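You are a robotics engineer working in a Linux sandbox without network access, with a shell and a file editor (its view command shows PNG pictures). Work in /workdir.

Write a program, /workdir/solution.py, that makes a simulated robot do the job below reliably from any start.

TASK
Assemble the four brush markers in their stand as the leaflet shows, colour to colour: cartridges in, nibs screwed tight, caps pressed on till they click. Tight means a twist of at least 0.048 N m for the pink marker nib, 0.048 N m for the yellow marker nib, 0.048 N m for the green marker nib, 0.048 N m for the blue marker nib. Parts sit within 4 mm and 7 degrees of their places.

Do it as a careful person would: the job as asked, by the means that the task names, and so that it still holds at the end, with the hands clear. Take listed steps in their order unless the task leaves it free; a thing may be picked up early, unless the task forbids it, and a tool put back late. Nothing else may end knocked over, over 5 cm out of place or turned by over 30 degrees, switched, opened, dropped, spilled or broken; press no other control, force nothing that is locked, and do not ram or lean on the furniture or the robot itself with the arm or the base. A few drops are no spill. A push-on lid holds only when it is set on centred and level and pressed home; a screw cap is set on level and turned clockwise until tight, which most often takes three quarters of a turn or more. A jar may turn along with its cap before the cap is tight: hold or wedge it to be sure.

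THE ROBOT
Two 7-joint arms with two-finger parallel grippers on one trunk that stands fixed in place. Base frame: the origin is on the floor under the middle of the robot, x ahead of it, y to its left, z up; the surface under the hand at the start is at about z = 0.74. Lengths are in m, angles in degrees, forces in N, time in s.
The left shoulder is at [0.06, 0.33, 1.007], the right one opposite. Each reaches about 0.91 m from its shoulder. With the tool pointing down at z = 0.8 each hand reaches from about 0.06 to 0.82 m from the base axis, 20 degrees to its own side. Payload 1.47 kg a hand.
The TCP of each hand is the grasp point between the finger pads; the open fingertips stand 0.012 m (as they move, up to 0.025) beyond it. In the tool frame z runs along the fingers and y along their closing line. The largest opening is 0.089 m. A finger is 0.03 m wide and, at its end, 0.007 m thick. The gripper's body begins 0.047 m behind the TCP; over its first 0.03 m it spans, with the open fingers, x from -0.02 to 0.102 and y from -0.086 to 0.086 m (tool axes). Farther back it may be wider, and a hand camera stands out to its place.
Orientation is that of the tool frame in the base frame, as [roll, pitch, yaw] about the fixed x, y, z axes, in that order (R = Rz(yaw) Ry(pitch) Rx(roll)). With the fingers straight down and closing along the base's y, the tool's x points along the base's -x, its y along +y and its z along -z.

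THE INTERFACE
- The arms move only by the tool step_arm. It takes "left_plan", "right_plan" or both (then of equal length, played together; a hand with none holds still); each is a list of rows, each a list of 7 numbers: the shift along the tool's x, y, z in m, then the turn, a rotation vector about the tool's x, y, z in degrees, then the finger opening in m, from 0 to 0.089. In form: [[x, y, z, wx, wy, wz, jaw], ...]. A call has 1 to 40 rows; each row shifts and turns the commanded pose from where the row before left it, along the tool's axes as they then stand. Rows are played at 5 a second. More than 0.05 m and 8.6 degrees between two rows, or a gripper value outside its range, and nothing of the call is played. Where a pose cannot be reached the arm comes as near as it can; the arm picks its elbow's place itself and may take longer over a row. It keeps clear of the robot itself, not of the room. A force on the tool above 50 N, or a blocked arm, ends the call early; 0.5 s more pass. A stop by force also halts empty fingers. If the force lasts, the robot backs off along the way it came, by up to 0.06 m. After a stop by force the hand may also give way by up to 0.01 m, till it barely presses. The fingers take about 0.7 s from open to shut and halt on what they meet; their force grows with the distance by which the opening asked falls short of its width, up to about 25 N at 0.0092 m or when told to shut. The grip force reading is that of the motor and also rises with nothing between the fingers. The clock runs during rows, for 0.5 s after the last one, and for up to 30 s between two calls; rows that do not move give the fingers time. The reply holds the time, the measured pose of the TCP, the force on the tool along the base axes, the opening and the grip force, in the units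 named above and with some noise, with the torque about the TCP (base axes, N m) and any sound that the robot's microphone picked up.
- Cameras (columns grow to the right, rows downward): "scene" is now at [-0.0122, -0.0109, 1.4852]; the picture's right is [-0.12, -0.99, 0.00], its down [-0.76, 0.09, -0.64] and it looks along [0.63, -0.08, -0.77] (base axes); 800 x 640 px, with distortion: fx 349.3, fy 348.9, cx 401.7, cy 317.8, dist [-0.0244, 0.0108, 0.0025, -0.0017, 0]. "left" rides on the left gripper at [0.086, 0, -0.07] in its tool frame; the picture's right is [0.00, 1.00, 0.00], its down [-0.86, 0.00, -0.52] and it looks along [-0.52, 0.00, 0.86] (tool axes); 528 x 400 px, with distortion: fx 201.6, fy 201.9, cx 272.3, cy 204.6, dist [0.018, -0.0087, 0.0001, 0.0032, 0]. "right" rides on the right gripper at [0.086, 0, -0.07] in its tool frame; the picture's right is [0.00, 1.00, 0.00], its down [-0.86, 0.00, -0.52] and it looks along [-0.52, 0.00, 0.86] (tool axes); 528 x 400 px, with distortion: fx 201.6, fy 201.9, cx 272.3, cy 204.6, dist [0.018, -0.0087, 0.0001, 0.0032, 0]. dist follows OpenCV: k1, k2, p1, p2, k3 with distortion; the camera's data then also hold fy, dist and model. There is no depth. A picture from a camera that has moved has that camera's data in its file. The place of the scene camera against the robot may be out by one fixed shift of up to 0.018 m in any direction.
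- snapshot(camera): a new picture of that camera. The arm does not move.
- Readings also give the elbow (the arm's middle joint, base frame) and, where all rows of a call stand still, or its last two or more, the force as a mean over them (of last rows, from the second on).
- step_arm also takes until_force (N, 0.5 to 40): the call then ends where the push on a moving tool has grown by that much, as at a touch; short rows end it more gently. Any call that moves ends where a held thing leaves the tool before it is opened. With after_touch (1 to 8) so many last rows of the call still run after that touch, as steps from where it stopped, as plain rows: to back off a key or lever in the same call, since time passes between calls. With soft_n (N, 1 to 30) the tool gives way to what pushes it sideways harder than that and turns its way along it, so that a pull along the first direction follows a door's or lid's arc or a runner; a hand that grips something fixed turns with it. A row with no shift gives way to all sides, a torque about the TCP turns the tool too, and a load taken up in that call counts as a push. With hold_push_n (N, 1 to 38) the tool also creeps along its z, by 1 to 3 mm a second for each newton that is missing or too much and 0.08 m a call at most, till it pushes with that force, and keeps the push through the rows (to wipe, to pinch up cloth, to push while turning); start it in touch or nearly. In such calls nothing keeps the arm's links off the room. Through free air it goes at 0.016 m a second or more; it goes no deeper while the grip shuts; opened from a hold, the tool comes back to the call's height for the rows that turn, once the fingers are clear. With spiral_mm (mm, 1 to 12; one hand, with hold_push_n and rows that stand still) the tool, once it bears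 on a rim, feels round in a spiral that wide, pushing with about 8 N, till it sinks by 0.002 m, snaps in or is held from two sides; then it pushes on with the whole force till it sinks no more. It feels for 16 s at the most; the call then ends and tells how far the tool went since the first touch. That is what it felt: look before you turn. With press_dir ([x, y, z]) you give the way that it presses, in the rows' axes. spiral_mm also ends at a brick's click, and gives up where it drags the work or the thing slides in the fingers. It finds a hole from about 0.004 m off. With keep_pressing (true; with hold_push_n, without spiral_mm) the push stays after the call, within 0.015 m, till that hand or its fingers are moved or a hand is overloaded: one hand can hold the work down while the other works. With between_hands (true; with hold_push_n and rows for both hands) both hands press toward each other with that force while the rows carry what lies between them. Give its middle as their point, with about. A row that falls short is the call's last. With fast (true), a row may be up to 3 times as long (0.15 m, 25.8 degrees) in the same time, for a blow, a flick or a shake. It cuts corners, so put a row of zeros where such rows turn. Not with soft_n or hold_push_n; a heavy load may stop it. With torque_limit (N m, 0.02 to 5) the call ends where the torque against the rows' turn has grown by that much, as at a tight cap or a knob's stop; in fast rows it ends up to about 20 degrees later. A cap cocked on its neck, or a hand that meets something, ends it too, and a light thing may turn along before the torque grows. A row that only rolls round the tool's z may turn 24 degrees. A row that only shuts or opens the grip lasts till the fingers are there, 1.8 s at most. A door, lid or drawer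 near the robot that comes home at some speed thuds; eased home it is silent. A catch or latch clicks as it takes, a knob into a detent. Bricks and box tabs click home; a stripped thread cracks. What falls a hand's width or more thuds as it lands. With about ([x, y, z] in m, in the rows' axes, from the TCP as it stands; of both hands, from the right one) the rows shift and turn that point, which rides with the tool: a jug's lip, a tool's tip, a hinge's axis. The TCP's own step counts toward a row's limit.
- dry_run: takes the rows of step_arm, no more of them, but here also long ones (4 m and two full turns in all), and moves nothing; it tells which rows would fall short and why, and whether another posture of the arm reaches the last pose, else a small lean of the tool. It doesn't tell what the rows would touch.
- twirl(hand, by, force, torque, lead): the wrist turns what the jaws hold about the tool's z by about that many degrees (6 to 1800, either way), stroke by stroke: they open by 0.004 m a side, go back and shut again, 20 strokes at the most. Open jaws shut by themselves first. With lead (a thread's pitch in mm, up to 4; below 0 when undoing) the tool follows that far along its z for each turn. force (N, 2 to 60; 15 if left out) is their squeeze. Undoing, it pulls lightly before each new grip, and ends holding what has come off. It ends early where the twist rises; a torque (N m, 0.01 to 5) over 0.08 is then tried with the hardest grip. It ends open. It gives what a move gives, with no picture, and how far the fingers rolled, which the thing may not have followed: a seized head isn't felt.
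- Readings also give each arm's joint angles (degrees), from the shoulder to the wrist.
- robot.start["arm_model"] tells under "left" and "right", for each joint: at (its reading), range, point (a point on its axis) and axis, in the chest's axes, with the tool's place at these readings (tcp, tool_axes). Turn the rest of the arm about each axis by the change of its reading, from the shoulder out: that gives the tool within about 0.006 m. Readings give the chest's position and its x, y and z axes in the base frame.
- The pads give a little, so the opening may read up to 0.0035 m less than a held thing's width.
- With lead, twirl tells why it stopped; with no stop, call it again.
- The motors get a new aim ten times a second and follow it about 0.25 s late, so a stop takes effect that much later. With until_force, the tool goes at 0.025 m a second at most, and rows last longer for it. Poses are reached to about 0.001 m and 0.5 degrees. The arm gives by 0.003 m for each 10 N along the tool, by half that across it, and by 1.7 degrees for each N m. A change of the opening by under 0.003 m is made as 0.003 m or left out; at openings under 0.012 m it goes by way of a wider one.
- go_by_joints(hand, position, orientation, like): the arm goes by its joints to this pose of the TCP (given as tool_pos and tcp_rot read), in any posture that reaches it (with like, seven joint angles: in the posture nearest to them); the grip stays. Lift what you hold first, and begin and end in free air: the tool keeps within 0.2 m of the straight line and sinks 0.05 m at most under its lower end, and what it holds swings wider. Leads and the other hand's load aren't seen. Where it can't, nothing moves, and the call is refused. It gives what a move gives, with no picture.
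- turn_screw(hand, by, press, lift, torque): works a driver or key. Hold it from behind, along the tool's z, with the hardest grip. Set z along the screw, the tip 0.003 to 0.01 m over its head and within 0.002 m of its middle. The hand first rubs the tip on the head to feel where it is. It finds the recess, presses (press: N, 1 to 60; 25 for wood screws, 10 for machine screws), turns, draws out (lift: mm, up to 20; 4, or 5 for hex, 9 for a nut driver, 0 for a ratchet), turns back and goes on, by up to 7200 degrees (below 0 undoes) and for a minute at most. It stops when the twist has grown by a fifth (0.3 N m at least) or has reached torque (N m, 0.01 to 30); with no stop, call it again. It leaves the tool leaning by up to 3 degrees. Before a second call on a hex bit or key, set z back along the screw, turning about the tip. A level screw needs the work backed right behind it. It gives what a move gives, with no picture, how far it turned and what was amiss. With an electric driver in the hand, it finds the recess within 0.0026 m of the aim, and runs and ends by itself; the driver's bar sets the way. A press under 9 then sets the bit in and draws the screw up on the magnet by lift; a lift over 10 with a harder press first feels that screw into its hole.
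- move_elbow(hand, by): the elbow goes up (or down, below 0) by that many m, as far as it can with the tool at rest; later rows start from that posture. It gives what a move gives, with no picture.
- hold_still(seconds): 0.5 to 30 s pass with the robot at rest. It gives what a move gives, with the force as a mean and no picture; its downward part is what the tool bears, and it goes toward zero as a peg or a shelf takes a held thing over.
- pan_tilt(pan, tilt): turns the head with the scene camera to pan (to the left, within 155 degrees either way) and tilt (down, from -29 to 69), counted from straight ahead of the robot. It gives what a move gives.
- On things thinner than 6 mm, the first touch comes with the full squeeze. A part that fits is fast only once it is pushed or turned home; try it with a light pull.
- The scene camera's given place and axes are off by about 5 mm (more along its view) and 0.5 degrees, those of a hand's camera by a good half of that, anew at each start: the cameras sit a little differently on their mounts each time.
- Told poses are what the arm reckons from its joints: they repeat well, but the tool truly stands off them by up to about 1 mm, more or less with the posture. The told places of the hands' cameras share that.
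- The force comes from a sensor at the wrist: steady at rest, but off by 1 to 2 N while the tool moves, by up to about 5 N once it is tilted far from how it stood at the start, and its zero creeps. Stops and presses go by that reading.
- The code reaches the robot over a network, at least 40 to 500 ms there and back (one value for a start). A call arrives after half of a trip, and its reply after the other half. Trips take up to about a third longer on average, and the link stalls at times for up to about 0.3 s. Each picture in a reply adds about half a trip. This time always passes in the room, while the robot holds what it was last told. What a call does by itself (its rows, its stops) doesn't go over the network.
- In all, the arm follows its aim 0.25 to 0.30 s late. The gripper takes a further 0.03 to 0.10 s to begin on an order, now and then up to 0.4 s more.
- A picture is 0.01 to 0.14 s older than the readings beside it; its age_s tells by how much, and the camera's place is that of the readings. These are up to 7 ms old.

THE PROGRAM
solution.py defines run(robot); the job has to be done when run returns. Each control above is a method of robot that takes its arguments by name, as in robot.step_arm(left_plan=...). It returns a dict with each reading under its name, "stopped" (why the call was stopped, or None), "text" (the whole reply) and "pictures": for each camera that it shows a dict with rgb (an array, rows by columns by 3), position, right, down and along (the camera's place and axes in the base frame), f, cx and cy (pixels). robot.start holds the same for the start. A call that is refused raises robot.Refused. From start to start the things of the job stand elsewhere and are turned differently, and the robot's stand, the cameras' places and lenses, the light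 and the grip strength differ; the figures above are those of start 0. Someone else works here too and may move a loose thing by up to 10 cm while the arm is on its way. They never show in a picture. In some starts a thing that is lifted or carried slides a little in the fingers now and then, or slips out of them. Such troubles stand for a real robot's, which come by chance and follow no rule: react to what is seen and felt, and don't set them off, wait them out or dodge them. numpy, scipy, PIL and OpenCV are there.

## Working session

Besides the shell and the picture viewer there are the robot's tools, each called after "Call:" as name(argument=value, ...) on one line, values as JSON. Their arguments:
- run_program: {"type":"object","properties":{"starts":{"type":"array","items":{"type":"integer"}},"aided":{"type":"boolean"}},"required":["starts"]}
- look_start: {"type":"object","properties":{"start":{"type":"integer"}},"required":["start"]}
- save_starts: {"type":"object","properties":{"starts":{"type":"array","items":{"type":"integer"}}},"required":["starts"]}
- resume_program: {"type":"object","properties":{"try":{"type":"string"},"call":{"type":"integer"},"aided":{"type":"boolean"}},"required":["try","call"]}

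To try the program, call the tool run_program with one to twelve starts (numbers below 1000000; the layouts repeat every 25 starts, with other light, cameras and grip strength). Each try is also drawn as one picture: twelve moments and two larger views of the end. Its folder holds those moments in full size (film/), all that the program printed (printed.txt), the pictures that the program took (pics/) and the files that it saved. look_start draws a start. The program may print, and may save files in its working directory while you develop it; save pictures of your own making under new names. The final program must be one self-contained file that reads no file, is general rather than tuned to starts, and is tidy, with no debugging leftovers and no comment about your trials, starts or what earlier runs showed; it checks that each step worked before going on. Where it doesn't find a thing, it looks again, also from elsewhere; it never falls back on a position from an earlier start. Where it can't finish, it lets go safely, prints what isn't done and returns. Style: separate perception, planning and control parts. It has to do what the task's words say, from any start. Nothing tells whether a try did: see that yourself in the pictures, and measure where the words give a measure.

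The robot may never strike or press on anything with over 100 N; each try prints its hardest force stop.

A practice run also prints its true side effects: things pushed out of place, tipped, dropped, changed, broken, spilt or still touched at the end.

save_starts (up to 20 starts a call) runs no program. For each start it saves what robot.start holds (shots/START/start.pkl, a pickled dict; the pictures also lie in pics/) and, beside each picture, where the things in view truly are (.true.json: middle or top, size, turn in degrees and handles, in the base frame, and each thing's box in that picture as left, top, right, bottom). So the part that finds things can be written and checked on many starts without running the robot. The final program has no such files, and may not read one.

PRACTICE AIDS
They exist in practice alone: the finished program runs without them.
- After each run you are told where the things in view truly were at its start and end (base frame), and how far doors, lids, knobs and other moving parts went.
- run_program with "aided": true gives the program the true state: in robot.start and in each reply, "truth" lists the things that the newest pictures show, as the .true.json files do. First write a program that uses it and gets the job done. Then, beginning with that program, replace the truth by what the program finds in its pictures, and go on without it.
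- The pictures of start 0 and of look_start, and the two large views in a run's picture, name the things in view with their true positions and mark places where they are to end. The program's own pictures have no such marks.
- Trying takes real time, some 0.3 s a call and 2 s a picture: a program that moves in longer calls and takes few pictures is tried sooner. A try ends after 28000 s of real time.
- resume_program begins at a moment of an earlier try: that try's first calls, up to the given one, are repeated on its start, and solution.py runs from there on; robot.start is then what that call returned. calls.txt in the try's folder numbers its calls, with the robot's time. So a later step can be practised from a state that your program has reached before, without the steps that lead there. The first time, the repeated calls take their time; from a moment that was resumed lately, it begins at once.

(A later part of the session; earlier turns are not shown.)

```bash
cd /workdir; cat src/10_model.py src/20_perception.py | head -620
```

```text
"""Assemble four brush markers in their stand: barrels, cartridges, nibs, caps.

The file has five parts: the shapes of the things and of the hand, perception,
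planning, control, and the job that ties them together. Lengths are in metres
and angles in degrees; a pose is a 4 x 4 matrix in the base frame.
"""
import collections
import contextlib
import copy
import functools
import itertools
from dataclasses import dataclass, field, replace

import cv2
import numpy as np
from scipy import ndimage
from scipy.spatial.transform import Rotation

# =============================================================================
# Geometry and shapes
# =============================================================================

MM = 0.001
UP = np.array([0.0, 0.0, 1.0])
HANDS = ("left", "right")
COLOURS = ("pink", "yellow", "green", "blue")

TABLE_Z = 0.74
STAND_SIZE = np.array([260, 96, 38]) * MM
STAND_TOP = TABLE_Z + STAND_SIZE[2]
HOLE_DEPTH = 26 * MM
HOLE_FLOOR = STAND_TOP - HOLE_DEPTH
HOLE_RADIUS = 10.25 * MM
HOLES = np.array([(x, 8, 0) for x in (-96, -32, 32, 96)]) * MM
LABELS = HOLES - np.array([0, 40.5, 0]) * MM
BOARD_SIZE = np.array([300, 260]) * MM
SOCKET_BOARD_TOP, STUD_BOARD_TOP = TABLE_Z + 20 * MM, TABLE_Z + 9 * MM
STUDS = np.array([(x, y, 0) for x in (-60, 55) for y in (-90, -30, 30, 90)]) * MM
STUD_RADIUS, STUD_HEIGHT = 5.5 * MM, 7 * MM
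LEAFLET_WIDTH, LEAFLET_SLANT, LEAFLET_LEAN = 0.42, 0.31, 23.0


class Setback(Exception):
    """A step did not work out; the job may try it again."""


class Slide(Setback):
    """A part has moved in the fingers and has to be taken anew."""


def unit(v):
    v = np.asarray(v, float)
    return v / np.linalg.norm(v, axis=-1, keepdims=True)


def dot(a, b):
    return np.sum(a * b, axis=-1)


def heading(azimuth):
    a = np.radians(azimuth)
    return np.stack([np.cos(a), np.sin(a), np.zeros_like(a)], axis=-1)


def azimuth_of(v):
    return np.degrees(np.arctan2(v[..., 1], v[..., 0]))


def angle_between(a, b):
    return np.degrees(np.arccos(np.clip(dot(unit(a), unit(b)), -1, 1)))


def turn(vector):
    """Rotation matrix of a rotation vector."""
    return Rotation.from_rotvec(vector, degrees=True).as_matrix()


def frame(z, x):
    """Axes with the given z, and with x as near to the given one as can be."""
    z, x = np.broadcast_arrays(unit(z), np.asarray(x, float))
    x = unit(x - z * dot(x, z)[..., None])
    return np.stack([x, np.cross(z, x), z], axis=-1)


def leaning(azimuth, tilt):
    """Tool axes with the fingers tilted from straight down toward an azimuth, camera uppermost."""
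    out, t = heading(azimuth), np.radians(tilt)[..., None]
    return frame(out * np.sin(t) - UP * np.cos(t), out * np.cos(t) + UP * np.sin(t))


def make_pose(position, axes=np.eye(3)):
    position, axes = np.asarray(position, float), np.asarray(axes, float)
    pose = np.zeros(np.broadcast_shapes(position.shape[:-1], axes.shape[:-2]) + (4, 4))
    pose[..., :3, :3], pose[..., :3, 3], pose[..., 3, 3] = axes, position, 1
    return pose


def shifted(pose, vector):
    return make_pose(pose[..., :3, 3] + vector, pose[..., :3, :3])


def transform(pose, points):
    """Points (n, 3) given in the frame of one pose or of many, in the outer frame."""
    return points @ np.swapaxes(pose[..., :3, :3], -1, -2) + pose[..., None, :3, 3]


class Box:
    def __init__(self, pose, size):
        self.pose, self.half = pose, np.asarray(size, float) / 2
        self.centre, self.bound = pose[:3, 3], np.linalg.norm(self.half)

    @classmethod
    def between(cls, low, high):
        low, high = np.asarray(low, float), np.asarray(high, float)
        return cls(make_pose((low + high) / 2), np.abs(high - low))

    def placed(self, pose):
        return Box(pose @ self.pose, 2 * self.half)

    def distance(self, points):
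        out = np.abs((points - self.centre) @ self.pose[:3, :3]) - self.half
        return np.linalg.norm(np.maximum(out, 0), axis=-1) + np.minimum(out.max(axis=-1), 0)

    def skin(self, spacing):
        """Points on the faces, no farther apart than the spacing."""
        ticks = [np.linspace(-1, 1, int(np.ceil(2 * h / spacing)) + 1) for h in self.half]
        grid = np.array(list(itertools.product(*ticks)))
        return transform(self.pose, grid[np.abs(grid).max(axis=1) == 1] * self.half)


class Rod:
    def __init__(self, start, end, radius):
        self.centre, self.axis = (start + end) / 2, unit(end - start)
        self.half, self.radius = np.linalg.norm(end - start) / 2, radius
        self.bound = np.hypot(self.half, radius)

    def distance(self, points):
        v = points - self.centre
        along = v @ self.axis
        across = np.sqrt(np.maximum(dot(v, v) - along ** 2, 0)) - self.radius
        along = np.abs(along) - self.half
        outside = np.hypot(np.maximum(along, 0), np.maximum(across, 0))
        return outside + np.minimum(np.maximum(along, across), 0)


class Ball:
    def __init__(self, centre, radius):
        self.centre, self.bound = centre, radius

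    def distance(self, points):
        return np.linalg.norm(points - self.centre, axis=-1) - self.bound


@dataclass(frozen=True, eq=False)
class Kind:
    """A solid of revolution. Stations count along its axis from its foot, the end that goes in first."""
    name: str
    sections: np.ndarray    # rows of (first station, last station, first radius, last radius)
    bands: np.ndarray       # rows of the stations between which it is not of its own colour
    handles: int = 1        # by how many of its sections, counted from the foot, the fingers can take it

    @property
    def length(self):
        return self.sections[-1, 1]

    @property
    def radius(self):
        return self.sections[0, 2]

    @property
    def shank(self):
        """The length of its first section."""
        return self.sections[0, 1]

    def radius_at(self, stations):
        return np.interp(stations, self.sections[:, :2].ravel(), self.sections[:, 2:].ravel())

    def is_coloured(self, stations, margin=0.0):
        stations = np.asarray(stations)[..., None]
        return np.all((stations < self.bands[:, 0] - margin) | (stations > self.bands[:, 1] + margin), axis=-1)

    def topped(self, upper, station):
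        """What shows of it with another part's foot at a station: a thin part goes into it, a wide one over it."""
        cut = station if upper.radius >= self.radius else self.length
        sections = [(s0, min(s1, cut), r0, r1) for s0, s1, r0, r1 in self.sections if s0 < cut]
        sections += [(max(s0 + station, cut), s1 + station, r0, r1) for s0, s1, r0, r1 in upper.sections]
        bands = [band for band in self.bands if band[0] < cut]
        bands += [band for band in upper.bands + station if band[0] > cut]
        return Kind("marker", np.array(sections), np.array(bands))


def define_kind(name, sections, bands, handles=1):
    return Kind(name, np.array(sections) * MM, np.array(bands) * MM, handles)


BARREL = define_kind("barrel", [(0, 75, 9.75, 9.75), (75, 83, 7.5, 7.5)], bands=[(53, 73)])
CARTRIDGE = define_kind("cartridge", [(0, 62, 5.25, 5.25)], bands=[(1.5, 8), (54, 60.5)])
NIB = define_kind("nib", [(0, 26, 9.75, 9.75), (26, 34, 6.75, 6.75), (34, 41, 6.75, 3.5),
                          (41, 47, 3.3, 3.2), (47, 59, 3.2, 0.5)], bands=[(40.5, 44.5)], handles=2)
CAP = define_kind("cap", [(0, 43, 9.9, 9.25)], bands=[(2.5, 6)])
KINDS = (BARREL, CARTRIDGE, NIB, CAP)
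ENDS = -1   # the handle of a part that is held end to end


@dataclass(frozen=True, eq=False)
class Step:
    """A step of the leaflet. Heights count from the floor of the stand's hole to the foot of the part."""
    name: str
    kind: Kind              # the part that it adds or works on
    shape: Kind             # the marker after the step
    mouth: float = 0.0      # above this the part can touch nothing
    narrows: float = 0.0    # from here down it has to be centred
    inside: float = 0.0     # if it stops below this it is in, even if it has slid a little in the fingers
    end: float = 0.0        # here the fingers let it go
    play: float = 1.5 * MM  # from this far off it still finds its way


def define_steps():
    filled = BARREL.topped(CARTRIDGE, 36 * MM)
    tight = filled.topped(NIB, 76 * MM)
    capped = tight.topped(CAP, 102 * MM)
    return (Step("barrel in the stand", BARREL, BARREL, 26 * MM, 26 * MM, 16 * MM, 0.0),
            Step("cartridge in", CARTRIDGE, filled, 83 * MM, 83 * MM, 66 * MM, 52 * MM),
            Step("nib set on", NIB, filled.topped(NIB, 81.5 * MM), 98 * MM, 86 * MM, 91 * MM, 81.5 * MM),
            Step("nib screwed tight", NIB, tight, end=76 * MM),
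            Step("cap set on", CAP, capped, 135 * MM, 110 * MM, 118 * MM, 102 * MM, play=3 * MM),
            Step("cap pressed home", CAP, capped, end=102 * MM))


STEPS = SET_BARREL, SET_CARTRIDGE, SET_NIB, TIGHTEN, SET_CAP, PRESS_CAP = define_steps()


@dataclass(frozen=True, eq=False)
class Part:
    kind: Kind
    colour: str
    foot: np.ndarray
    axis: np.ndarray
    handle: int = 0     # the section by which the fingers take it, or ENDS

    def __str__(self):
        return f"{self.colour} {self.kind.name}"

    def at(self, stations):
        return self.foot + np.multiply.outer(stations, self.axis)

    @property
    def middle(self):
        return self.at(self.kind.length / 2)

    @property
    def width(self):
        """The opening of the fingers that hold it."""
        return self.kind.length if self.handle == ENDS else 2 * self.kind.sections[self.handle, 2]

    @property
    def tilt(self):
        return angle_between(self.axis, UP)

    @property
    def lowest(self):
        sink = self.kind.sections[:, 2:].ravel() * np.sqrt(max(0.0, 1 - self.axis[2] ** 2))
        return (self.at(self.kind.sections[:, :2].ravel())[:, 2] - sink).min()

    @property
    def is_lying(self):
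        return 45 < self.tilt < 135

    def moved(self, vector):
        return replace(self, foot=self.foot + vector)

    def reversed(self):
        return replace(self, foot=self.at(self.kind.length), axis=-self.axis)

    def placed(self, pose):
        return replace(self, foot=pose[:3, :3] @ self.foot + pose[:3, 3], axis=pose[:3, :3] @ self.axis)

    def solids(self):
        return [Rod(self.at(s0), self.at(s1), max(r0, r1)) for s0, s1, r0, r1 in self.kind.sections]


@dataclass(eq=False)
class Stand:
    """The stand. Its x runs along the row of holes and its y from the labels to the holes."""
    pose: np.ndarray    # of the middle of its top face
    order: tuple        # the colours of the labels along x

    def hole(self, colour):
        return transform(self.pose, HOLES)[self.order.index(colour)]

    @staticmethod
    def corners():
        return slab(STAND_SIZE).skin(1.0)

    def solid(self):
        return slab(STAND_SIZE).placed(self.pose)


@dataclass(eq=False)
class Board:
    """A board on which parts are laid out: a thick one with sockets or a thin one with studs."""
    pose: np.ndarray    # of the middle of its top face
    studded: bool

    @property
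    def size(self):
        return np.array([*BOARD_SIZE, self.pose[2, 3] - TABLE_Z])

    def corners(self):
        return slab(self.size).skin(1.0)

    def solid(self):
        return slab(self.size).placed(self.pose)

    def studs(self):
        feet = transform(self.pose, STUDS) if self.studded else []
        return [Rod(foot, foot + STUD_HEIGHT * UP, STUD_RADIUS) for foot in feet]


@dataclass(eq=False)
class Leaflet:
    """The leaflet, which stands on the table and leans back."""
    pose: np.ndarray    # of the middle of its lower edge, with x to the back

    @staticmethod
    def corners(lowest=0.0):
        """Those of its face in its own frame, from so far up its slope."""
        corners = [(0, side * LEAFLET_WIDTH / 2, z) for side in (-1, 1) for z in (lowest, LEAFLET_SLANT)]
        return corners @ turn([0, LEAFLET_LEAN, 0]).T

    def solid(self):
        """A box that takes in all that is behind its face."""
        box = Box.between([0, -LEAFLET_WIDTH / 2, -0.1], [0.25, LEAFLET_WIDTH / 2, LEAFLET_SLANT])
        return box.placed(self.pose @ make_pose(np.zeros(3), turn([0, LEAFLET_LEAN, 0])))


def slab(size):
    """A box that hangs under the origin."""
    return Box(make_pose(-UP * size[2] / 2), size)


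@dataclass(eq=False)
class Spot:
    """A patch of a part's colour that has not been made out yet."""
    colour: str
    place: np.ndarray
    solids: list


@dataclass(eq=False)
class World:
    """What is known of the table."""
    stand: Stand = None
    leaflet: Leaflet = None
    boards: list = field(default_factory=list)
    loose: dict = field(default_factory=dict)       # parts by (kind, colour)
    spots: list = field(default_factory=list)
    last_seen: dict = field(default_factory=dict)   # their places, kept when all else is looked at anew
    progress: dict = field(default_factory=lambda: dict.fromkeys(COLOURS, 0))   # steps done for each colour

    def note(self, part):
        self.loose[part.kind, part.colour] = part
        self.last_seen[part.kind, part.colour] = part.middle

    def marker(self, colour, steps=None):
        """The marker as it would stand upright in its hole after so many steps."""
        steps = self.progress[colour] if steps is None else steps
        return Part(STEPS[steps - 1].shape, colour, self.stand.hole(colour) - UP * HOLE_DEPTH, UP)

    def markers(self):
        return [self.marker(colour) for colour in COLOURS if self.progress[colour]]

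    def loose_kinds(self, colour):
        built_in = {step.kind for step in STEPS[:self.progress[colour]]}
        return [kind for kind in KINDS if kind not in built_in]

    def ground(self):
        """What parts may lie on. Until the stand is found, all that may be on the table counts as ground."""
        top = TABLE_Z if self.stand else TABLE_Z + 0.12
        table = Box.between([-0.3, -1.2, TABLE_Z - 0.1], [1.5, 1.2, top])
        return [table] + [thing.solid() for thing in (self.stand, *self.boards) if thing]

    def level_at(self, points):
        """The height of the highest ground under any of the points."""
        low = np.atleast_2d(points) * [1, 1, 0] + UP * (TABLE_Z - MM / 10)
        return max([TABLE_Z] + [box.centre[2] + box.half[2] for box in self.ground() if box.distance(low).min() < MM])

    def extent(self):
        """Opposite corners of a box round the stand and the boards; under all of it there is table."""
        corners = np.vstack([thing.solid().skin(1.0) for thing in (self.stand, *self.boards)])
        return corners.min(axis=0), corners.max(axis=0)

    def has_sockets_at(self, point):
        return abs(self.level_at(point) - SOCKET_BOARD_TOP) < MM

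    def parts(self, without=None):
        """The loose parts and the markers, but for the one that is like a given one."""
        return [part for part in (*self.loose.values(), *self.markers())
                if not (without and part.kind is without.kind and part.colour == without.colour)]

    def things(self, without=None):
        """The solids of all that stands or lies on the ground."""
        solids = [solid for part in self.parts(without) for solid in part.solids()]
        solids += [solid for spot in self.spots for solid in spot.solids]
        solids += [stud for board in self.boards for stud in board.studs()]
        return solids + ([self.leaflet.solid()] if self.leaflet else [])


# The hand, in the tool frame.
JAW_OPEN = 0.089
PAD_HALF_WIDTH = 15.2 * MM
PAD_LENGTH = 39 * MM
TIP_THICKNESS = 7 * MM
CAMERA_POSE = make_pose([0.086, 0, -0.07], frame([-0.517, 0, 0.856], [0, 1, 0]))


def fingertip(jaw):
    """How far the fingertips stand beyond the TCP; they swing on 55 mm links."""
    return (55 * np.sqrt(1 - (jaw / 0.110 - 0.149) ** 2) - 30.8) * MM


def finger_boxes(jaw):
    """Per finger: its tip, its pad and the linkage behind, which widens in steps."""
    tip = fingertip(jaw) / MM
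    steps = [(15.2, 0, 7, tip, tip - 19), (15.2, 0, 8.5, tip - 19, tip - 39), (17, 2, 26, tip - 39, tip - 50),
             (18, 4, 36, tip - 50, tip - 58), (19, 4, 44, tip - 58, -95)]
    return [[Box.between(np.array([-x, side * (jaw / MM / 2 + y0), z0]) * MM,
                         np.array([x, side * (jaw / MM / 2 + y1), z1]) * MM) for side in (-1, 1)]
            for x, y0, y1, z0, z1 in steps]


PALM = Box.between(np.array([-22, -52, -47]) * MM, np.array([34, 52, -100]) * MM)
MOTOR = Box.between(np.array([-39, -52, -100]) * MM, np.array([39, 52, -150]) * MM)
CAMERA_BODY = Box.between(np.array([72, -14, -62]) * MM, np.array([103, 14, -95]) * MM)
CAMERA_STALK = Box.between(np.array([34, -8, -85]) * MM, np.array([80, 8, -120]) * MM)


def hand_boxes(jaw):
    return [box for pair in finger_boxes(jaw) for box in pair] + [PALM, MOTOR, CAMERA_BODY, CAMERA_STALK]
# =============================================================================
# Perception
# =============================================================================

TABLE_CHROMA = np.array([-0.15, 0.0, -0.11])    # log of red, green and blue over green, in white light


def camera_pose(picture):
    return make_pose(picture["position"], frame(picture["along"], picture["right"]))


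class View:
    """A white-balanced picture with the pose of its camera."""

    def __init__(self, picture, pose, gains=1.0):
        self.pose, self.origin = pose, pose[:3, 3]
        self.rgb = picture["rgb"].astype(np.float32) * np.float32(gains)
        self.focus = np.array([picture["f"], picture.get("fy", picture["f"])])
        self.middle = np.array([picture["cx"], picture["cy"]]) - 0.5
        self.distortion = np.array(picture.get("dist", np.zeros(5)), float)
        self.clear = np.ones(self.rgb.shape[:2], np.uint8)    # zero where the robot's own hand is in the way
        self.fixed = collections.defaultdict(lambda: np.zeros_like(self.clear))    # where a colour is no loose part's
        self.maps = {}

    def project(self, points):
        local = (points - self.origin) @ self.pose[:3, :3]
        depth = np.maximum(local[..., 2], 0.01)
        x, y = np.clip(local[..., 0] / depth, -2, 2), np.clip(local[..., 1] / depth, -2, 2)
        k1, k2, p1, p2, k3 = self.distortion
        r2 = x * x + y * y
        radial = 1 + r2 * (k1 + np.minimum(r2, 3) * (k2 + r2 * k3))
        bent = np.stack([x * radial + 2 * p1 * x * y + p2 * (r2 + 2 * x * x),
                         y * radial + 2 * p2 * x * y + p1 * (r2 + 2 * y * y)], axis=-1)
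        return bent * self.focus + self.middle

    def on_plane(self, pixels, height):
        """Where the rays through the pixels meet a level plane."""
        straight = (np.reshape(pixels, (-1, 1, 2)) - self.middle) / self.focus
        straight = cv2.undistortPoints(straight, np.eye(3), self.distortion).reshape(-1, 2)
        rays = np.column_stack([straight, np.ones(len(straight))]) @ self.pose[:3, :3].T
        return self.origin + rays * ((height - self.origin[2]) / np.minimum(rays[:, 2:], -1e-3))

    def chroma(self):
        """Log of red over green and of blue over green, which shade does not change."""
        logs = np.log(cv2.GaussianBlur(self.rgb, (0, 0), 0.6) + 5)
        return logs[..., 0] - logs[..., 1], logs[..., 2] - logs[..., 1]

    def redness(self):
        return cv2.GaussianBlur(self.chroma[0], (0, 0), 0.8)


def sample(image, pixels):
    """Bilinear values of an image at pixels of any shape; zero outside it."""
    return ndimage.map_coordinates(image, [pixels[..., 1], pixels[..., 0]], order=1, output=np.float32)


def white_balance(picture):
    """Gains that give the table top, the greenest large surface in view, its own colour."""
    small = cv2.resize(picture["rgb"], None, fx=0.25, fy=0.25, interpolation=cv2.INTER_AREA).reshape(-1, 3)
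    small = small[(small.min(axis=1) > 35) & (small.max(axis=1) < 240)]
    logs = np.log(small.astype(float))
    logs -= logs[:, 1:2]
    greenness = -logs[:, 0] - 0.3 * logs[:, 2]
    low, high = np.percentile(greenness, [88, 97])
    return np.exp(TABLE_CHROMA - np.median(logs[(greenness >= low) & (greenness <= high)], axis=0))


# --- Fitting the outline of a rigid body to edges ----------------------------

def circle(radius, height=0.0, count=32):
    return heading(np.arange(count) * 360 / count) * radius + UP * height


def outline(view, pieces, spacing=1.5):
    """Points round the silhouette of convex pieces, each given by its corners, with outward image normals."""
    hulls = []
    for corners in pieces:
        pixels = view.project(corners)
        order = cv2.convexHull(pixels.astype(np.float32), returnPoints=False).ravel()
        sides = np.roll(pixels[order], -1, axis=0) - pixels[order]
        lengths = np.linalg.norm(sides, axis=1) + 1e-9
        hulls.append((corners[order], pixels[order], sides[:, ::-1] * [1, -1] / lengths[:, None], lengths))
    all_points, all_normals = [], []
    for hull in hulls:
        corners, _, normals, lengths = hull
        ends = np.cumsum(lengths)
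        steps = np.arange(spacing / 2, ends[-1], max(spacing, ends[-1] / 400))
        side = np.searchsorted(ends, steps)
        back = ((ends[side] - steps) / lengths[side])[:, None]
        points = corners[side] * back + np.roll(corners, -1, axis=0)[side] * (1 - back)
        beyond = view.project(points) + normals[side]
        outer = np.ones(len(points), bool)
        for other in hulls:
            if other is not hull:
                outer &= (beyond @ other[2].T - dot(other[1], other[2])).max(axis=1) > 0.3
        all_points.append(points[outer])
        all_normals.append(normals[side][outer])
    return np.vstack(all_points), np.vstack(all_normals)


def find_edges(image, pixels, normals, reach):
    """Offset along each normal at which the image falls most steeply, and by how much per pixel."""
    offsets = np.arange(-reach - 1, reach + 1.01, 0.5)
    profiles = sample(image, pixels[:, None] + offsets[:, None] * normals[:, None])
    falls = ndimage.convolve1d(profiles[:, :-2] - profiles[:, 2:], [0.25, 0.5, 0.25], axis=1, mode="nearest")
    offsets = offsets[1:-1]
    best = 1 + np.argmax((falls * np.exp(-0.5 * (offsets / (1.3 * reach)) ** 2))[:, 1:-1], axis=1)
    before, peak, after = (falls[np.arange(len(best)), best + k] for k in (-1, 0, 1))
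    between = 0.5 * (after - before) / np.maximum(2 * peak - before - after, 1e-6)
    return offsets[best] + 0.5 * np.clip(between, -1, 1), np.where(np.abs(between) <= 1, peak, 0)


@dataclass(eq=False)
class Fit:
    pose: np.ndarray
    found: int      # points of the outline at which an edge lies
    expected: int   # points of the outline that are in view

    @property
    def support(self):
        return self.found / max(self.expected, 1)


def fit_outline(views, body, pose, spread, reaches=(5, 3, 2, 2)):
    """Move a body from a guessed pose until its outline lies on edges in the views.

    The spread says how far the guess may be out: three shifts in mm and three turns, in the body's axes.
    Blur makes all edges seem a little too far in or out; that is fitted along with the pose.
    """
    scale = np.array([MM] * 3 + [np.radians(1)] * 3)
    stiffness = 1 / np.array([*spread, 0.3]) ** 2
    moved = np.zeros(7)
    for reach in reaches:
        slopes, offsets, expected = [], [], 0
        for view in views:
            points, normals = outline(view, [transform(pose, piece) for piece in body.pieces])
            local = (points - pose[:3, 3]) @ pose[:3, :3]
            pixels = view.project(points)
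            seen = body.shows(view, local, pixels, normals) & (sample(view.clear, pixels) > 0.99)
            points, normals, local, pixels = points[seen], normals[seen], local[seen], pixels[seen]
            offset, fall = find_edges(body.image(view), pixels, normals, reach)
            real = body.is_edge(view, pixels + offset[:, None] * normals, normals, fall)
            nudged = view.project(points[:, None] + 1e-4 * pose[:3, :3].T)
            push = dot(nudged - pixels[:, None], normals[:, None]) / 1e-4
            slope = np.column_stack([np.hstack([push, np.cross(local, push)]) * scale, np.ones(len(push))])
            slopes.append(slope[real])
            offsets.append(offset[real])
            expected += len(points)
        slopes, offsets = np.vstack(slopes), np.concatenate(offsets) - moved[6]
        step = np.zeros(7)
        for tolerance in (reach, reach / 2, reach / 3, reach / 4):
            weights = 1 / (1 + ((offsets - slopes @ step) / tolerance) ** 2) ** 2
            step = np.linalg.solve(slopes.T @ (slopes * weights[:, None]) + np.diag(stiffness),
                                   slopes.T @ (offsets * weights) - stiffness * moved)
        pose = pose @ make_pose(step[:3] * MM, turn(step[3:6]))
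        moved += step
    return Fit(pose, int(np.sum(np.abs(offsets - slopes @ step) < 0.9)), expected)


class Body:
    """What fit_outline needs: convex pieces, and a mix of red, green and blue that is high on them."""
    pieces, mix, least_fall = (), (0, 0, 0), 5

    def image(self, view):
        if self.mix not in view.maps:
            view.maps[self.mix] = view.rgb @ np.float32(self.mix)
        return view.maps[self.mix]

    def shows(self, view, points, pixels, normals):
        return np.ones(len(points), bool)

    def is_edge(self, view, pixels, normals, falls):
        return falls > self.least_fall


class Holes(Body):
    """The stand's holes, at the lower rim of their chamfer."""
    mix, least_fall = (-1, 0, 0.4), 8
```

```bash
cd /workdir; sed -n 180,520p src/20_perception.py
```

```text
    mix, least_fall = (-1, 0, 0.4), 8

    def __init__(self, middles):
        self.pieces = [circle(HOLE_RADIUS, -1.5 * MM) + middle for middle in middles]


class OnTable(Body):
    """A pale or wooden thing, which is redder than the table round it."""
    least_fall = 0.012

    def __init__(self, corners):
        self.pieces = [corners]

    def image(self, view):
        return view.redness

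    def is_edge(self, view, pixels, normals, falls):
        return (falls > self.least_fall) & (sample(surface(view, "table"), pixels + 3 * normals) > 0.5)


class Fingers(Body):
    """The open fingers in the frame of the hand's camera as it should sit."""
    mix, least_fall = (-0.33, -0.34, -0.33), 10

    def __init__(self, width):
        self.corner = np.array([0, width / 2, fingertip(width)])
        layers = [((15.1, -14.1), (0.0, 1.0), (-0.3, -39)), ((16.1, -14.1), (2.0, 6.7), (-1.7, -39))]
        self.pieces = [transform(np.linalg.inv(CAMERA_POSE),
                                 (self.corner + np.array(list(itertools.product(*layer))) * MM) * [1, side, 1])
                       for layer in layers for side in (-1, 1)]

    def shows(self, view, points, pixels, normals):
        points = transform(CAMERA_POSE, points)
        points[:, 1] = np.abs(points[:, 1])
        x, y, z = (points - self.corner).T / MM
        pad_without_corners = (y < 0.01) & (z > -30) & ((np.abs(x) < 11) | (z < -5))
        return pad_without_corners | ((y > 2.6) & (z > -17))


def find_camera_mount(pictures, width):
    """The true pose of a hand's camera in the tool frame, from where it sees the fingers; or None."""
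    views, fingers = [View(picture, CAMERA_POSE) for picture in pictures], Fingers(width)
    rough = fit_outline(views, fingers, CAMERA_POSE, [8, 8, 8, 0.01, 0.01, 0.01], (16, 10, 5, 3))
    fit = fit_outline(views, fingers, rough.pose, [3, 3, 3, 0.3, 0.3, 0.3], (3, 2, 2))
    return CAMERA_POSE @ np.linalg.inv(fit.pose) @ CAMERA_POSE if fit.support > 0.6 else None


def hull_mask(view, pieces, margin):
    """The pixels that convex pieces cover, with a margin in pixels."""
    mask = np.zeros(view.clear.shape, np.uint8)
    for corners in pieces:
        cv2.fillConvexPoly(mask, cv2.convexHull(np.int32(view.project(corners) * 8)), 1, shift=3)
    return cv2.dilate(mask, cv2.getStructuringElement(cv2.MORPH_ELLIPSE, (2 * margin + 1,) * 2)) > 0


def hand_view(picture, tool, mount, gains, width):
    """A view of a hand's camera, with the hand itself masked out."""
    view = View(picture, tool @ mount, gains)
    hide_hand(view, tool, width)
    return view


def hide_hand(view, tool, width):
    boxes = [box for pair in finger_boxes(width) for box in pair] + [PALM]
    view.clear[hull_mask(view, [box.placed(tool).skin(1.0) for box in boxes], 2)] = 0


# --- Parts -------------------------------------------------------------------

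# For each colour: a mix that is high on it and about nought on the room, and the
# limits a * red chroma + b * blue chroma > c within which a pixel counts as of that colour.
PAINTS = {
    "pink": ((0.35, -1.0, 0.65), [(1, 0, 0.22), (-0.3, 1, 0.0)]),
    "yellow": ((0.25, 0.55, -1.1), [(0, -1, 0.47), (-1.6, -1, 0.3), (1, 0, -0.15)]),
    "green": ((-0.9, 0.9, -0.1), [(-1, 0, 0.29), (0.3, -1, 0.1)]),
    "blue": ((-0.4, -0.6, 1.0), [(0, 1, 0.18), (-1, 0, -0.06)]),
}
LYING_LEVELS = np.array([0, 10, 20, 38]) * MM
STANDING_LEVELS = np.array([0, 4, 9, 20, 38]) * MM
SOCKET_DEPTH = 16.2 * MM


def paint(view, colour):
    """For each pixel, from 0 to 1, how surely it is of the colour."""
    if colour not in view.maps:
        red, blue = view.chroma
        margin = np.minimum.reduce([a * red + b * blue - c for a, b, c in PAINTS[colour][1]])
        view.maps[colour] = np.clip(0.5 + margin / 0.12, 0, 1).astype(np.float32)
    return view.maps[colour]


def blobs(mask, least_area):
    """The pixels (column, row) of each connected patch."""
    _, labels, stats, _ = cv2.connectedComponentsWithStats(np.uint8(mask))
    return [np.argwhere(labels[y:y + h, x:x + w] == k)[:, ::-1] + (x, y)
            for k, (x, y, w, h, area) in enumerate(stats) if k and area >= least_area]


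class PartBody(Body):
    """A part, with its middle as the origin and its axis as z. So much of its foot may be sunk out of sight."""

    def __init__(self, kind, colour, sunk=0.0):
        self.kind, self.colour, self.sunk, self.mix = kind, colour, sunk, PAINTS[colour][0]
        self.pieces = [np.vstack([circle(r0, max(s0, sunk)), circle(r1, s1)]) - UP * kind.length / 2
                       for s0, s1, r0, r1 in kind.sections]

    def is_painted(self, stations):
        return self.kind.is_coloured(stations, 0.7 * MM) & (stations > self.sunk + MM if self.sunk else True)

    def shows(self, view, points, pixels, normals):
        stands_out = sample(view.fixed[self.colour], pixels + 2 * normals) == 0
        return self.is_painted(points[:, 2] + self.kind.length / 2) & stands_out

    def is_edge(self, view, pixels, normals, falls):
        inside, outside = (sample(paint(view, self.colour), pixels + k * normals) for k in (-1.3, 2.5))
        return (falls > 4) & (inside > 0.3) & (outside < 0.6)

    def agreement(self, views, middles, axes):
        """For many poses: the share of points inside that have the colour, and that of points just outside."""
        kind = self.kind
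        stations = np.linspace(self.sunk + 2 * MM, kind.length - 3 * MM, 11)
        stations = stations[self.is_painted(stations)]
        radii = kind.radius_at(stations)[:, None]
        centres = middles[:, None] + (stations - kind.length / 2)[:, None] * axes[:, None]
        sums = np.zeros((2, 2, len(middles)))
        for view in views:
            sight = unit(middles - view.origin)
            across = unit(np.cross(axes, sight) + 1e-9)
            along = np.cross(sight, across)
            end_on = np.abs(dot(axes, sight))[:, None]
            inner = [centres + k * radii * across[:, None] for k in (-0.65, 0, 0.65)]
            outer = [centres + k * (radii + 3 * MM) * across[:, None] for k in (-1, 1)]
            for end, sign in ((0, -1), (kind.length, 1)):
                face = middles + (end - kind.length / 2) * axes
                beyond = face + sign * along * (kind.radius_at(end) * end_on + 3 * MM)
                outer += [beyond[:, None]] * 3
            for row, points in enumerate((inner, outer)):
                pixels = np.rint(view.project(np.hstack(points))).astype(int)
                columns, rows = np.moveaxis(np.clip(pixels, 0, np.array(view.clear.shape[::-1]) - 1), -1, 0)
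                in_picture = (pixels[..., 0] == columns) & (pixels[..., 1] == rows)
                seen = (view.clear > view.fixed[self.colour])[rows, columns] & in_picture
                sums[row] += (paint(view, self.colour)[rows, columns] * seen).sum(axis=1), seen.sum(axis=1)
        least_seen = 1.6 * len(stations) * min(len(views), 2)
        return sums[0, 0] / np.maximum(sums[0, 1], least_seen), sums[1, 0] / np.maximum(sums[1, 1], 1)


def slices_of(part, sunk=0.0):
    """The part cut at its band, with its two end faces: the corners and the first and last station of each slice."""
    kind, pose = part.kind, make_pose(part.foot, frame(part.axis, part.axis[[1, 2, 0]] * [1, -1, 1] + 1e-3))
    cuts = np.unique(np.clip([*kind.sections[:, :2].ravel(), *kind.bands.ravel()], sunk, None))
    for low, high in zip([cuts[0], *cuts], [*cuts, cuts[-1]]):
        corners = np.vstack([circle(kind.radius_at(low + 1e-6), low), circle(kind.radius_at(high - 1e-6), high)])
        yield transform(pose, corners), low, high


def part_mask(view, part, margin):
    return hull_mask(view, [corners for corners, _, _ in slices_of(part)], margin)


@dataclass(eq=False)
class Sighting:
    part: Part
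    gain: float         # the pixels that it explains, less those that it calls for in vain
    quality: float      # up to 1: the share of it that has its colour, less that of its surroundings
    seen: float         # the share of it that is in view


def drawing(view, part, slices):
    """The part as a view would show it: the corner of a window, and in it where the part is, where it has
    its colour, and how surely that shows; seen at a grazing angle the plastic mirrors the room instead."""
    level, hulls = (view.origin - part.foot) @ part.axis, []
    for corners, low, high in sorted(slices, key=lambda piece: -abs((piece[1] + piece[2]) / 2 - level)):
        coloured = float(part.kind.is_coloured((low + high) / 2))
        facing = np.linalg.norm(np.cross(unit(view.origin - part.at(low)), part.axis)) if high > low else 1.0
        sure = coloured * np.clip((facing - 0.35) / 0.4, 0.15, 1)
        hulls.append((view.project(corners), (255, 255 * coloured, 255 * sure)))
    every = np.vstack([pixels for pixels, _ in hulls])
    corner, size = np.floor(every.min(axis=0)) - 5, np.int32(np.ptp(every, axis=0)) + 12
    canvas = np.zeros((3 * size[1], 3 * size[0], 3), np.uint8)
    for pixels, values in hulls:
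        cv2.fillConvexPoly(canvas, cv2.convexHull(np.int32((pixels - corner) * 24 + 8)), values, shift=3)
    return corner, np.moveaxis(cv2.resize(canvas, tuple(size), interpolation=cv2.INTER_AREA) / 255, -1, 0)


def compare(views, part, sunk=0.0):
    """Draw the part as each view would show it, and compare that with the pictures."""
    slices, sums = list(slices_of(part, sunk)), np.zeros(9)
    for view in views:
        corner, (covered, coloured, sure) = drawing(view, part, slices)
        window = np.float32([[1, 0, -corner[0]], [0, 1, -corner[1]]])
        images = (paint(view, part.colour), view.clear, view.fixed[part.colour], view.chroma[0])
        own, seen, fixed, red = (cv2.warpAffine(image, window, covered.shape[::-1], flags=cv2.INTER_NEAREST)
                                 for image in images)
        gap = cv2.distanceTransform(np.uint8(covered < 0.5), cv2.DIST_L2, 3)
        around = seen * (gap > 2) * (gap < 4.5)
        core = cv2.distanceTransform(np.uint8(coloured > 0.5), cv2.DIST_L2, 3) > 1.5
        lacking = sure * seen * (1 - own) * (1 - fixed)
        copper_ring = (part.kind is CAP) * (covered - coloured) * seen * (1 - own) * np.clip((red - 0.05) / 0.1, 0, 1)
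        sums += [x.sum() for x in (coloured, coloured * seen, sure * seen, coloured * seen * own, copper_ring,
                                   lacking, lacking * core, around, around * own)]
    area, shown, due, agreed, copper_ring, lacking, lacking_inside, around, spilt = sums
    quality = agreed / max(agreed + 1.5 * lacking_inside, 0.45 * due, 1) - spilt / max(around, 1)
    return Sighting(part, agreed + copper_ring - lacking, quality, shown / max(area, 1))


def measure_part(views, guess, spread, sunk=0.0, reaches=(5, 3, 2, 2)):
    """Refine a part's pose. The spread's z is along the part and, for one that lies, its x is upward."""
    axes = frame(guess.axis, UP + np.array([1e-3, 0, 0]))
    fit = fit_outline(views, PartBody(guess.kind, guess.colour, sunk), make_pose(guess.middle, axes), spread, reaches)
    middle, axis = fit.pose[:3, 3], fit.pose[:3, 2]
    return compare(views, replace(guess, foot=middle - axis * guess.kind.length / 2, axis=axis), sunk)


def sunk_length(part):
    """How much of a part's foot may be hidden in a socket."""
    socketed = part.kind in (BARREL, CARTRIDGE) and part.axis[2] > 0.9 and part.foot[2] < SOCKET_BOARD_TOP - 5 * MM
    return SOCKET_DEPTH if socketed else 0.0


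def guesses(views, view, pixels, kind, colour):
    """The poses, lying or standing, that best explain a patch of pixels in a view."""
    pixels = pixels[np.linspace(0, len(pixels) - 1, min(len(pixels), 70)).astype(int)].astype(float)

    def best_poses(directions, heights, count):
        middles = np.vstack([view.on_plane(pixels, TABLE_Z + height) for height in heights])
        middles, axes = np.repeat(middles, len(directions), axis=0), np.tile(directions, (len(middles), 1))
        feet = middles - axes * kind.length / 2
        body = PartBody(kind, colour, sunk_length(Part(kind, colour, feet[0], axes[0])))
        inside, outside = body.agreement(views, middles, axes)
        score = inside - 0.7 * outside
        for _ in range(count):
            best = np.argmax(score)
            if score[best] > 0.4:
                yield Part(kind, colour, feet[best], axes[best])
            score[(axes @ axes[best] > 0.7) & (np.linalg.norm(middles - middles[best], axis=1) < 20 * MM)] = 0

    yield from best_poses(heading(np.arange(0, 360, 15)), LYING_LEVELS + kind.radius, 2)
    for axis in (UP,) if kind is CARTRIDGE else (UP, -UP):
        standing = [part for level in STANDING_LEVELS for part in best_poses(axis[None], [level + kind.length / 2], 1)]
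        yield from sorted(standing, key=lambda part: -compare(views, part, sunk_length(part)).gain)[:2]


def overlap(a, b):
    """Whether two parts would have to share the same space."""
    points = a.at(np.linspace(0.15, 0.85, 7) * a.kind.length)
    return min(solid.distance(points).min() for solid in b.solids()) < 0


def settle_guess(views, guess):
    """The best sighting near a guess.

    A ring near an end can pass for that end, so such a part is also tried end for end and shifted along itself.
    """
    def measured(part, reaches):
        spread = [6, 6, 6, 12, 2, 1] if part.is_lying else [6, 6, 6, 0.3, 0.3, 1]
        return measure_part(views, part, spread, sunk_length(part), reaches)

    first = measured(guess, (6, 4, 3, 2))
    if first.quality < 0.6 or not (guess.kind is CAP or (guess.kind is CARTRIDGE and guess.is_lying)):
        return first
    part = first.part
    sight = unit(part.middle - np.mean([view.origin for view in views], axis=0))
    variants = [way.moved(sight * depth + part.axis * shift) for way in (part, part.reversed())
                for shift in np.arange(-8, 9, 2) * MM for depth in np.arange(-10, 11, 5) * MM]
    best = max(variants, key=lambda variant: compare(views, variant).gain)
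    return max(first, measured(best, (2, 1.5, 1.5)), key=lambda sighting: sighting.gain)


def without_blinds(view, part, sunk, world):
    """A view in which whatever is known to stand between its camera and a part is masked out."""
    points = part.at(np.linspace(sunk + 4 * MM, part.kind.length - 2 * MM, 12))
    sights = points + np.linspace(0, 1, 60)[:, None, None] * (view.origin - points)
    pieces = [box.skin(0.03) for box in world.ground()[1:] if box.distance(sights).min() < 0]
    for other in world.parts(without=part):
        if min(solid.distance(sights).min() for solid in other.solids()) < 0:
            pieces += [corners for corners, _, _ in slices_of(other)]
    if pieces:
        view = copy.copy(view)
        view.clear = view.clear * ~hull_mask(view, pieces, 2)
    return view


def propped_up(views, sighting):
    """The sighting of a lying part, or a plainly better one in which an end of it rests on something higher."""
    part = sighting.part
    axes = turn(np.outer([-28, -14, 14, 28], unit(np.cross(part.axis, UP)))) @ part.axis
    slanted = [replace(part, foot=part.middle - axis * part.kind.length / 2, axis=axis) for axis in axes]
    best = max((measure_part(views, guess, [6, 6, 6, 12, 8, 1], reaches=(6, 4, 3, 2)) for guess in slanted),
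               key=lambda other: other.gain)
    return best if best.gain > 1.05 * sighting.gain and abs(best.part.tilt - 90) > 10 else sighting


def measured_with_care(views, sighting, world):
    """The sighting of a lying part, bettered where it is partly hidden or has an end on something higher."""
    open_views = [without_blinds(view, sighting.part, 0.0, world) for view in views]
    if open_views != views and (again := settle_guess(open_views, sighting.part)).seen > 0.5:
        views, sighting = open_views, replace(again, seen=sighting.seen)
    return replace(propped_up(views, sighting), seen=sighting.seen) if sighting.quality < 0.96 else sighting


def unexplained(view, colour, parts, least=0.5, margin=5):
    """The pixels of a colour that none of the parts accounts for."""
    mask = (paint(view, colour) > least) & (view.clear > 0)
    for part in parts:
        if part.colour == colour:
            mask &= ~part_mask(view, part, margin)
    return mask


def is_grounded(part, world):
    """Whether a part is neither deep in the ground nor high above it."""
    points = part.at(np.linspace(sunk_length(part), part.kind.length, 5))
    return -6 * MM < min(box.distance(points).min() for box in world.ground()) < 35 * MM


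def is_on_stand(part, world):
    return part.lowest > STAND_TOP - 5 * MM and world.level_at(part.middle) > STAND_TOP - MM


def find_parts(views, colour, world, is_of_interest):
    """The loose parts of a colour that two or more views show, one of each kind at most."""
    sightings = []
    for view in views:
        patches = unexplained(view, colour, [s.part for s in sightings if s.quality > 0.9], margin=2)
        for pixels in blobs(cv2.morphologyEx(np.uint8(patches), cv2.MORPH_CLOSE, np.ones((5, 5), np.uint8)), 50):
            if is_of_interest(view.on_plane(pixels.mean(axis=0), TABLE_Z + 20 * MM)[0]):
                sightings += [settle_guess(views, guess) for kind in world.loose_kinds(colour)
                              for guess in guesses(views, view, pixels, kind, colour)]
    chosen = []
    for sighting in sorted(sightings, key=lambda s: -s.gain):
        part = sighting.part
        if any(o.part.kind is part.kind or overlap(o.part, part) or overlap(part, o.part) for o in chosen):
            continue
        if part.is_lying and sighting.quality > 0.6:
            sighting = measured_with_care(views, sighting, world)
        least_quality = 0.62 if is_on_stand(part, world) else 0.78     # the wood tints what stands on it
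        if sighting.quality > least_quality and sighting.seen > 0.8 and is_grounded(sighting.part, world):
            chosen.append(sighting)
    return chosen
```

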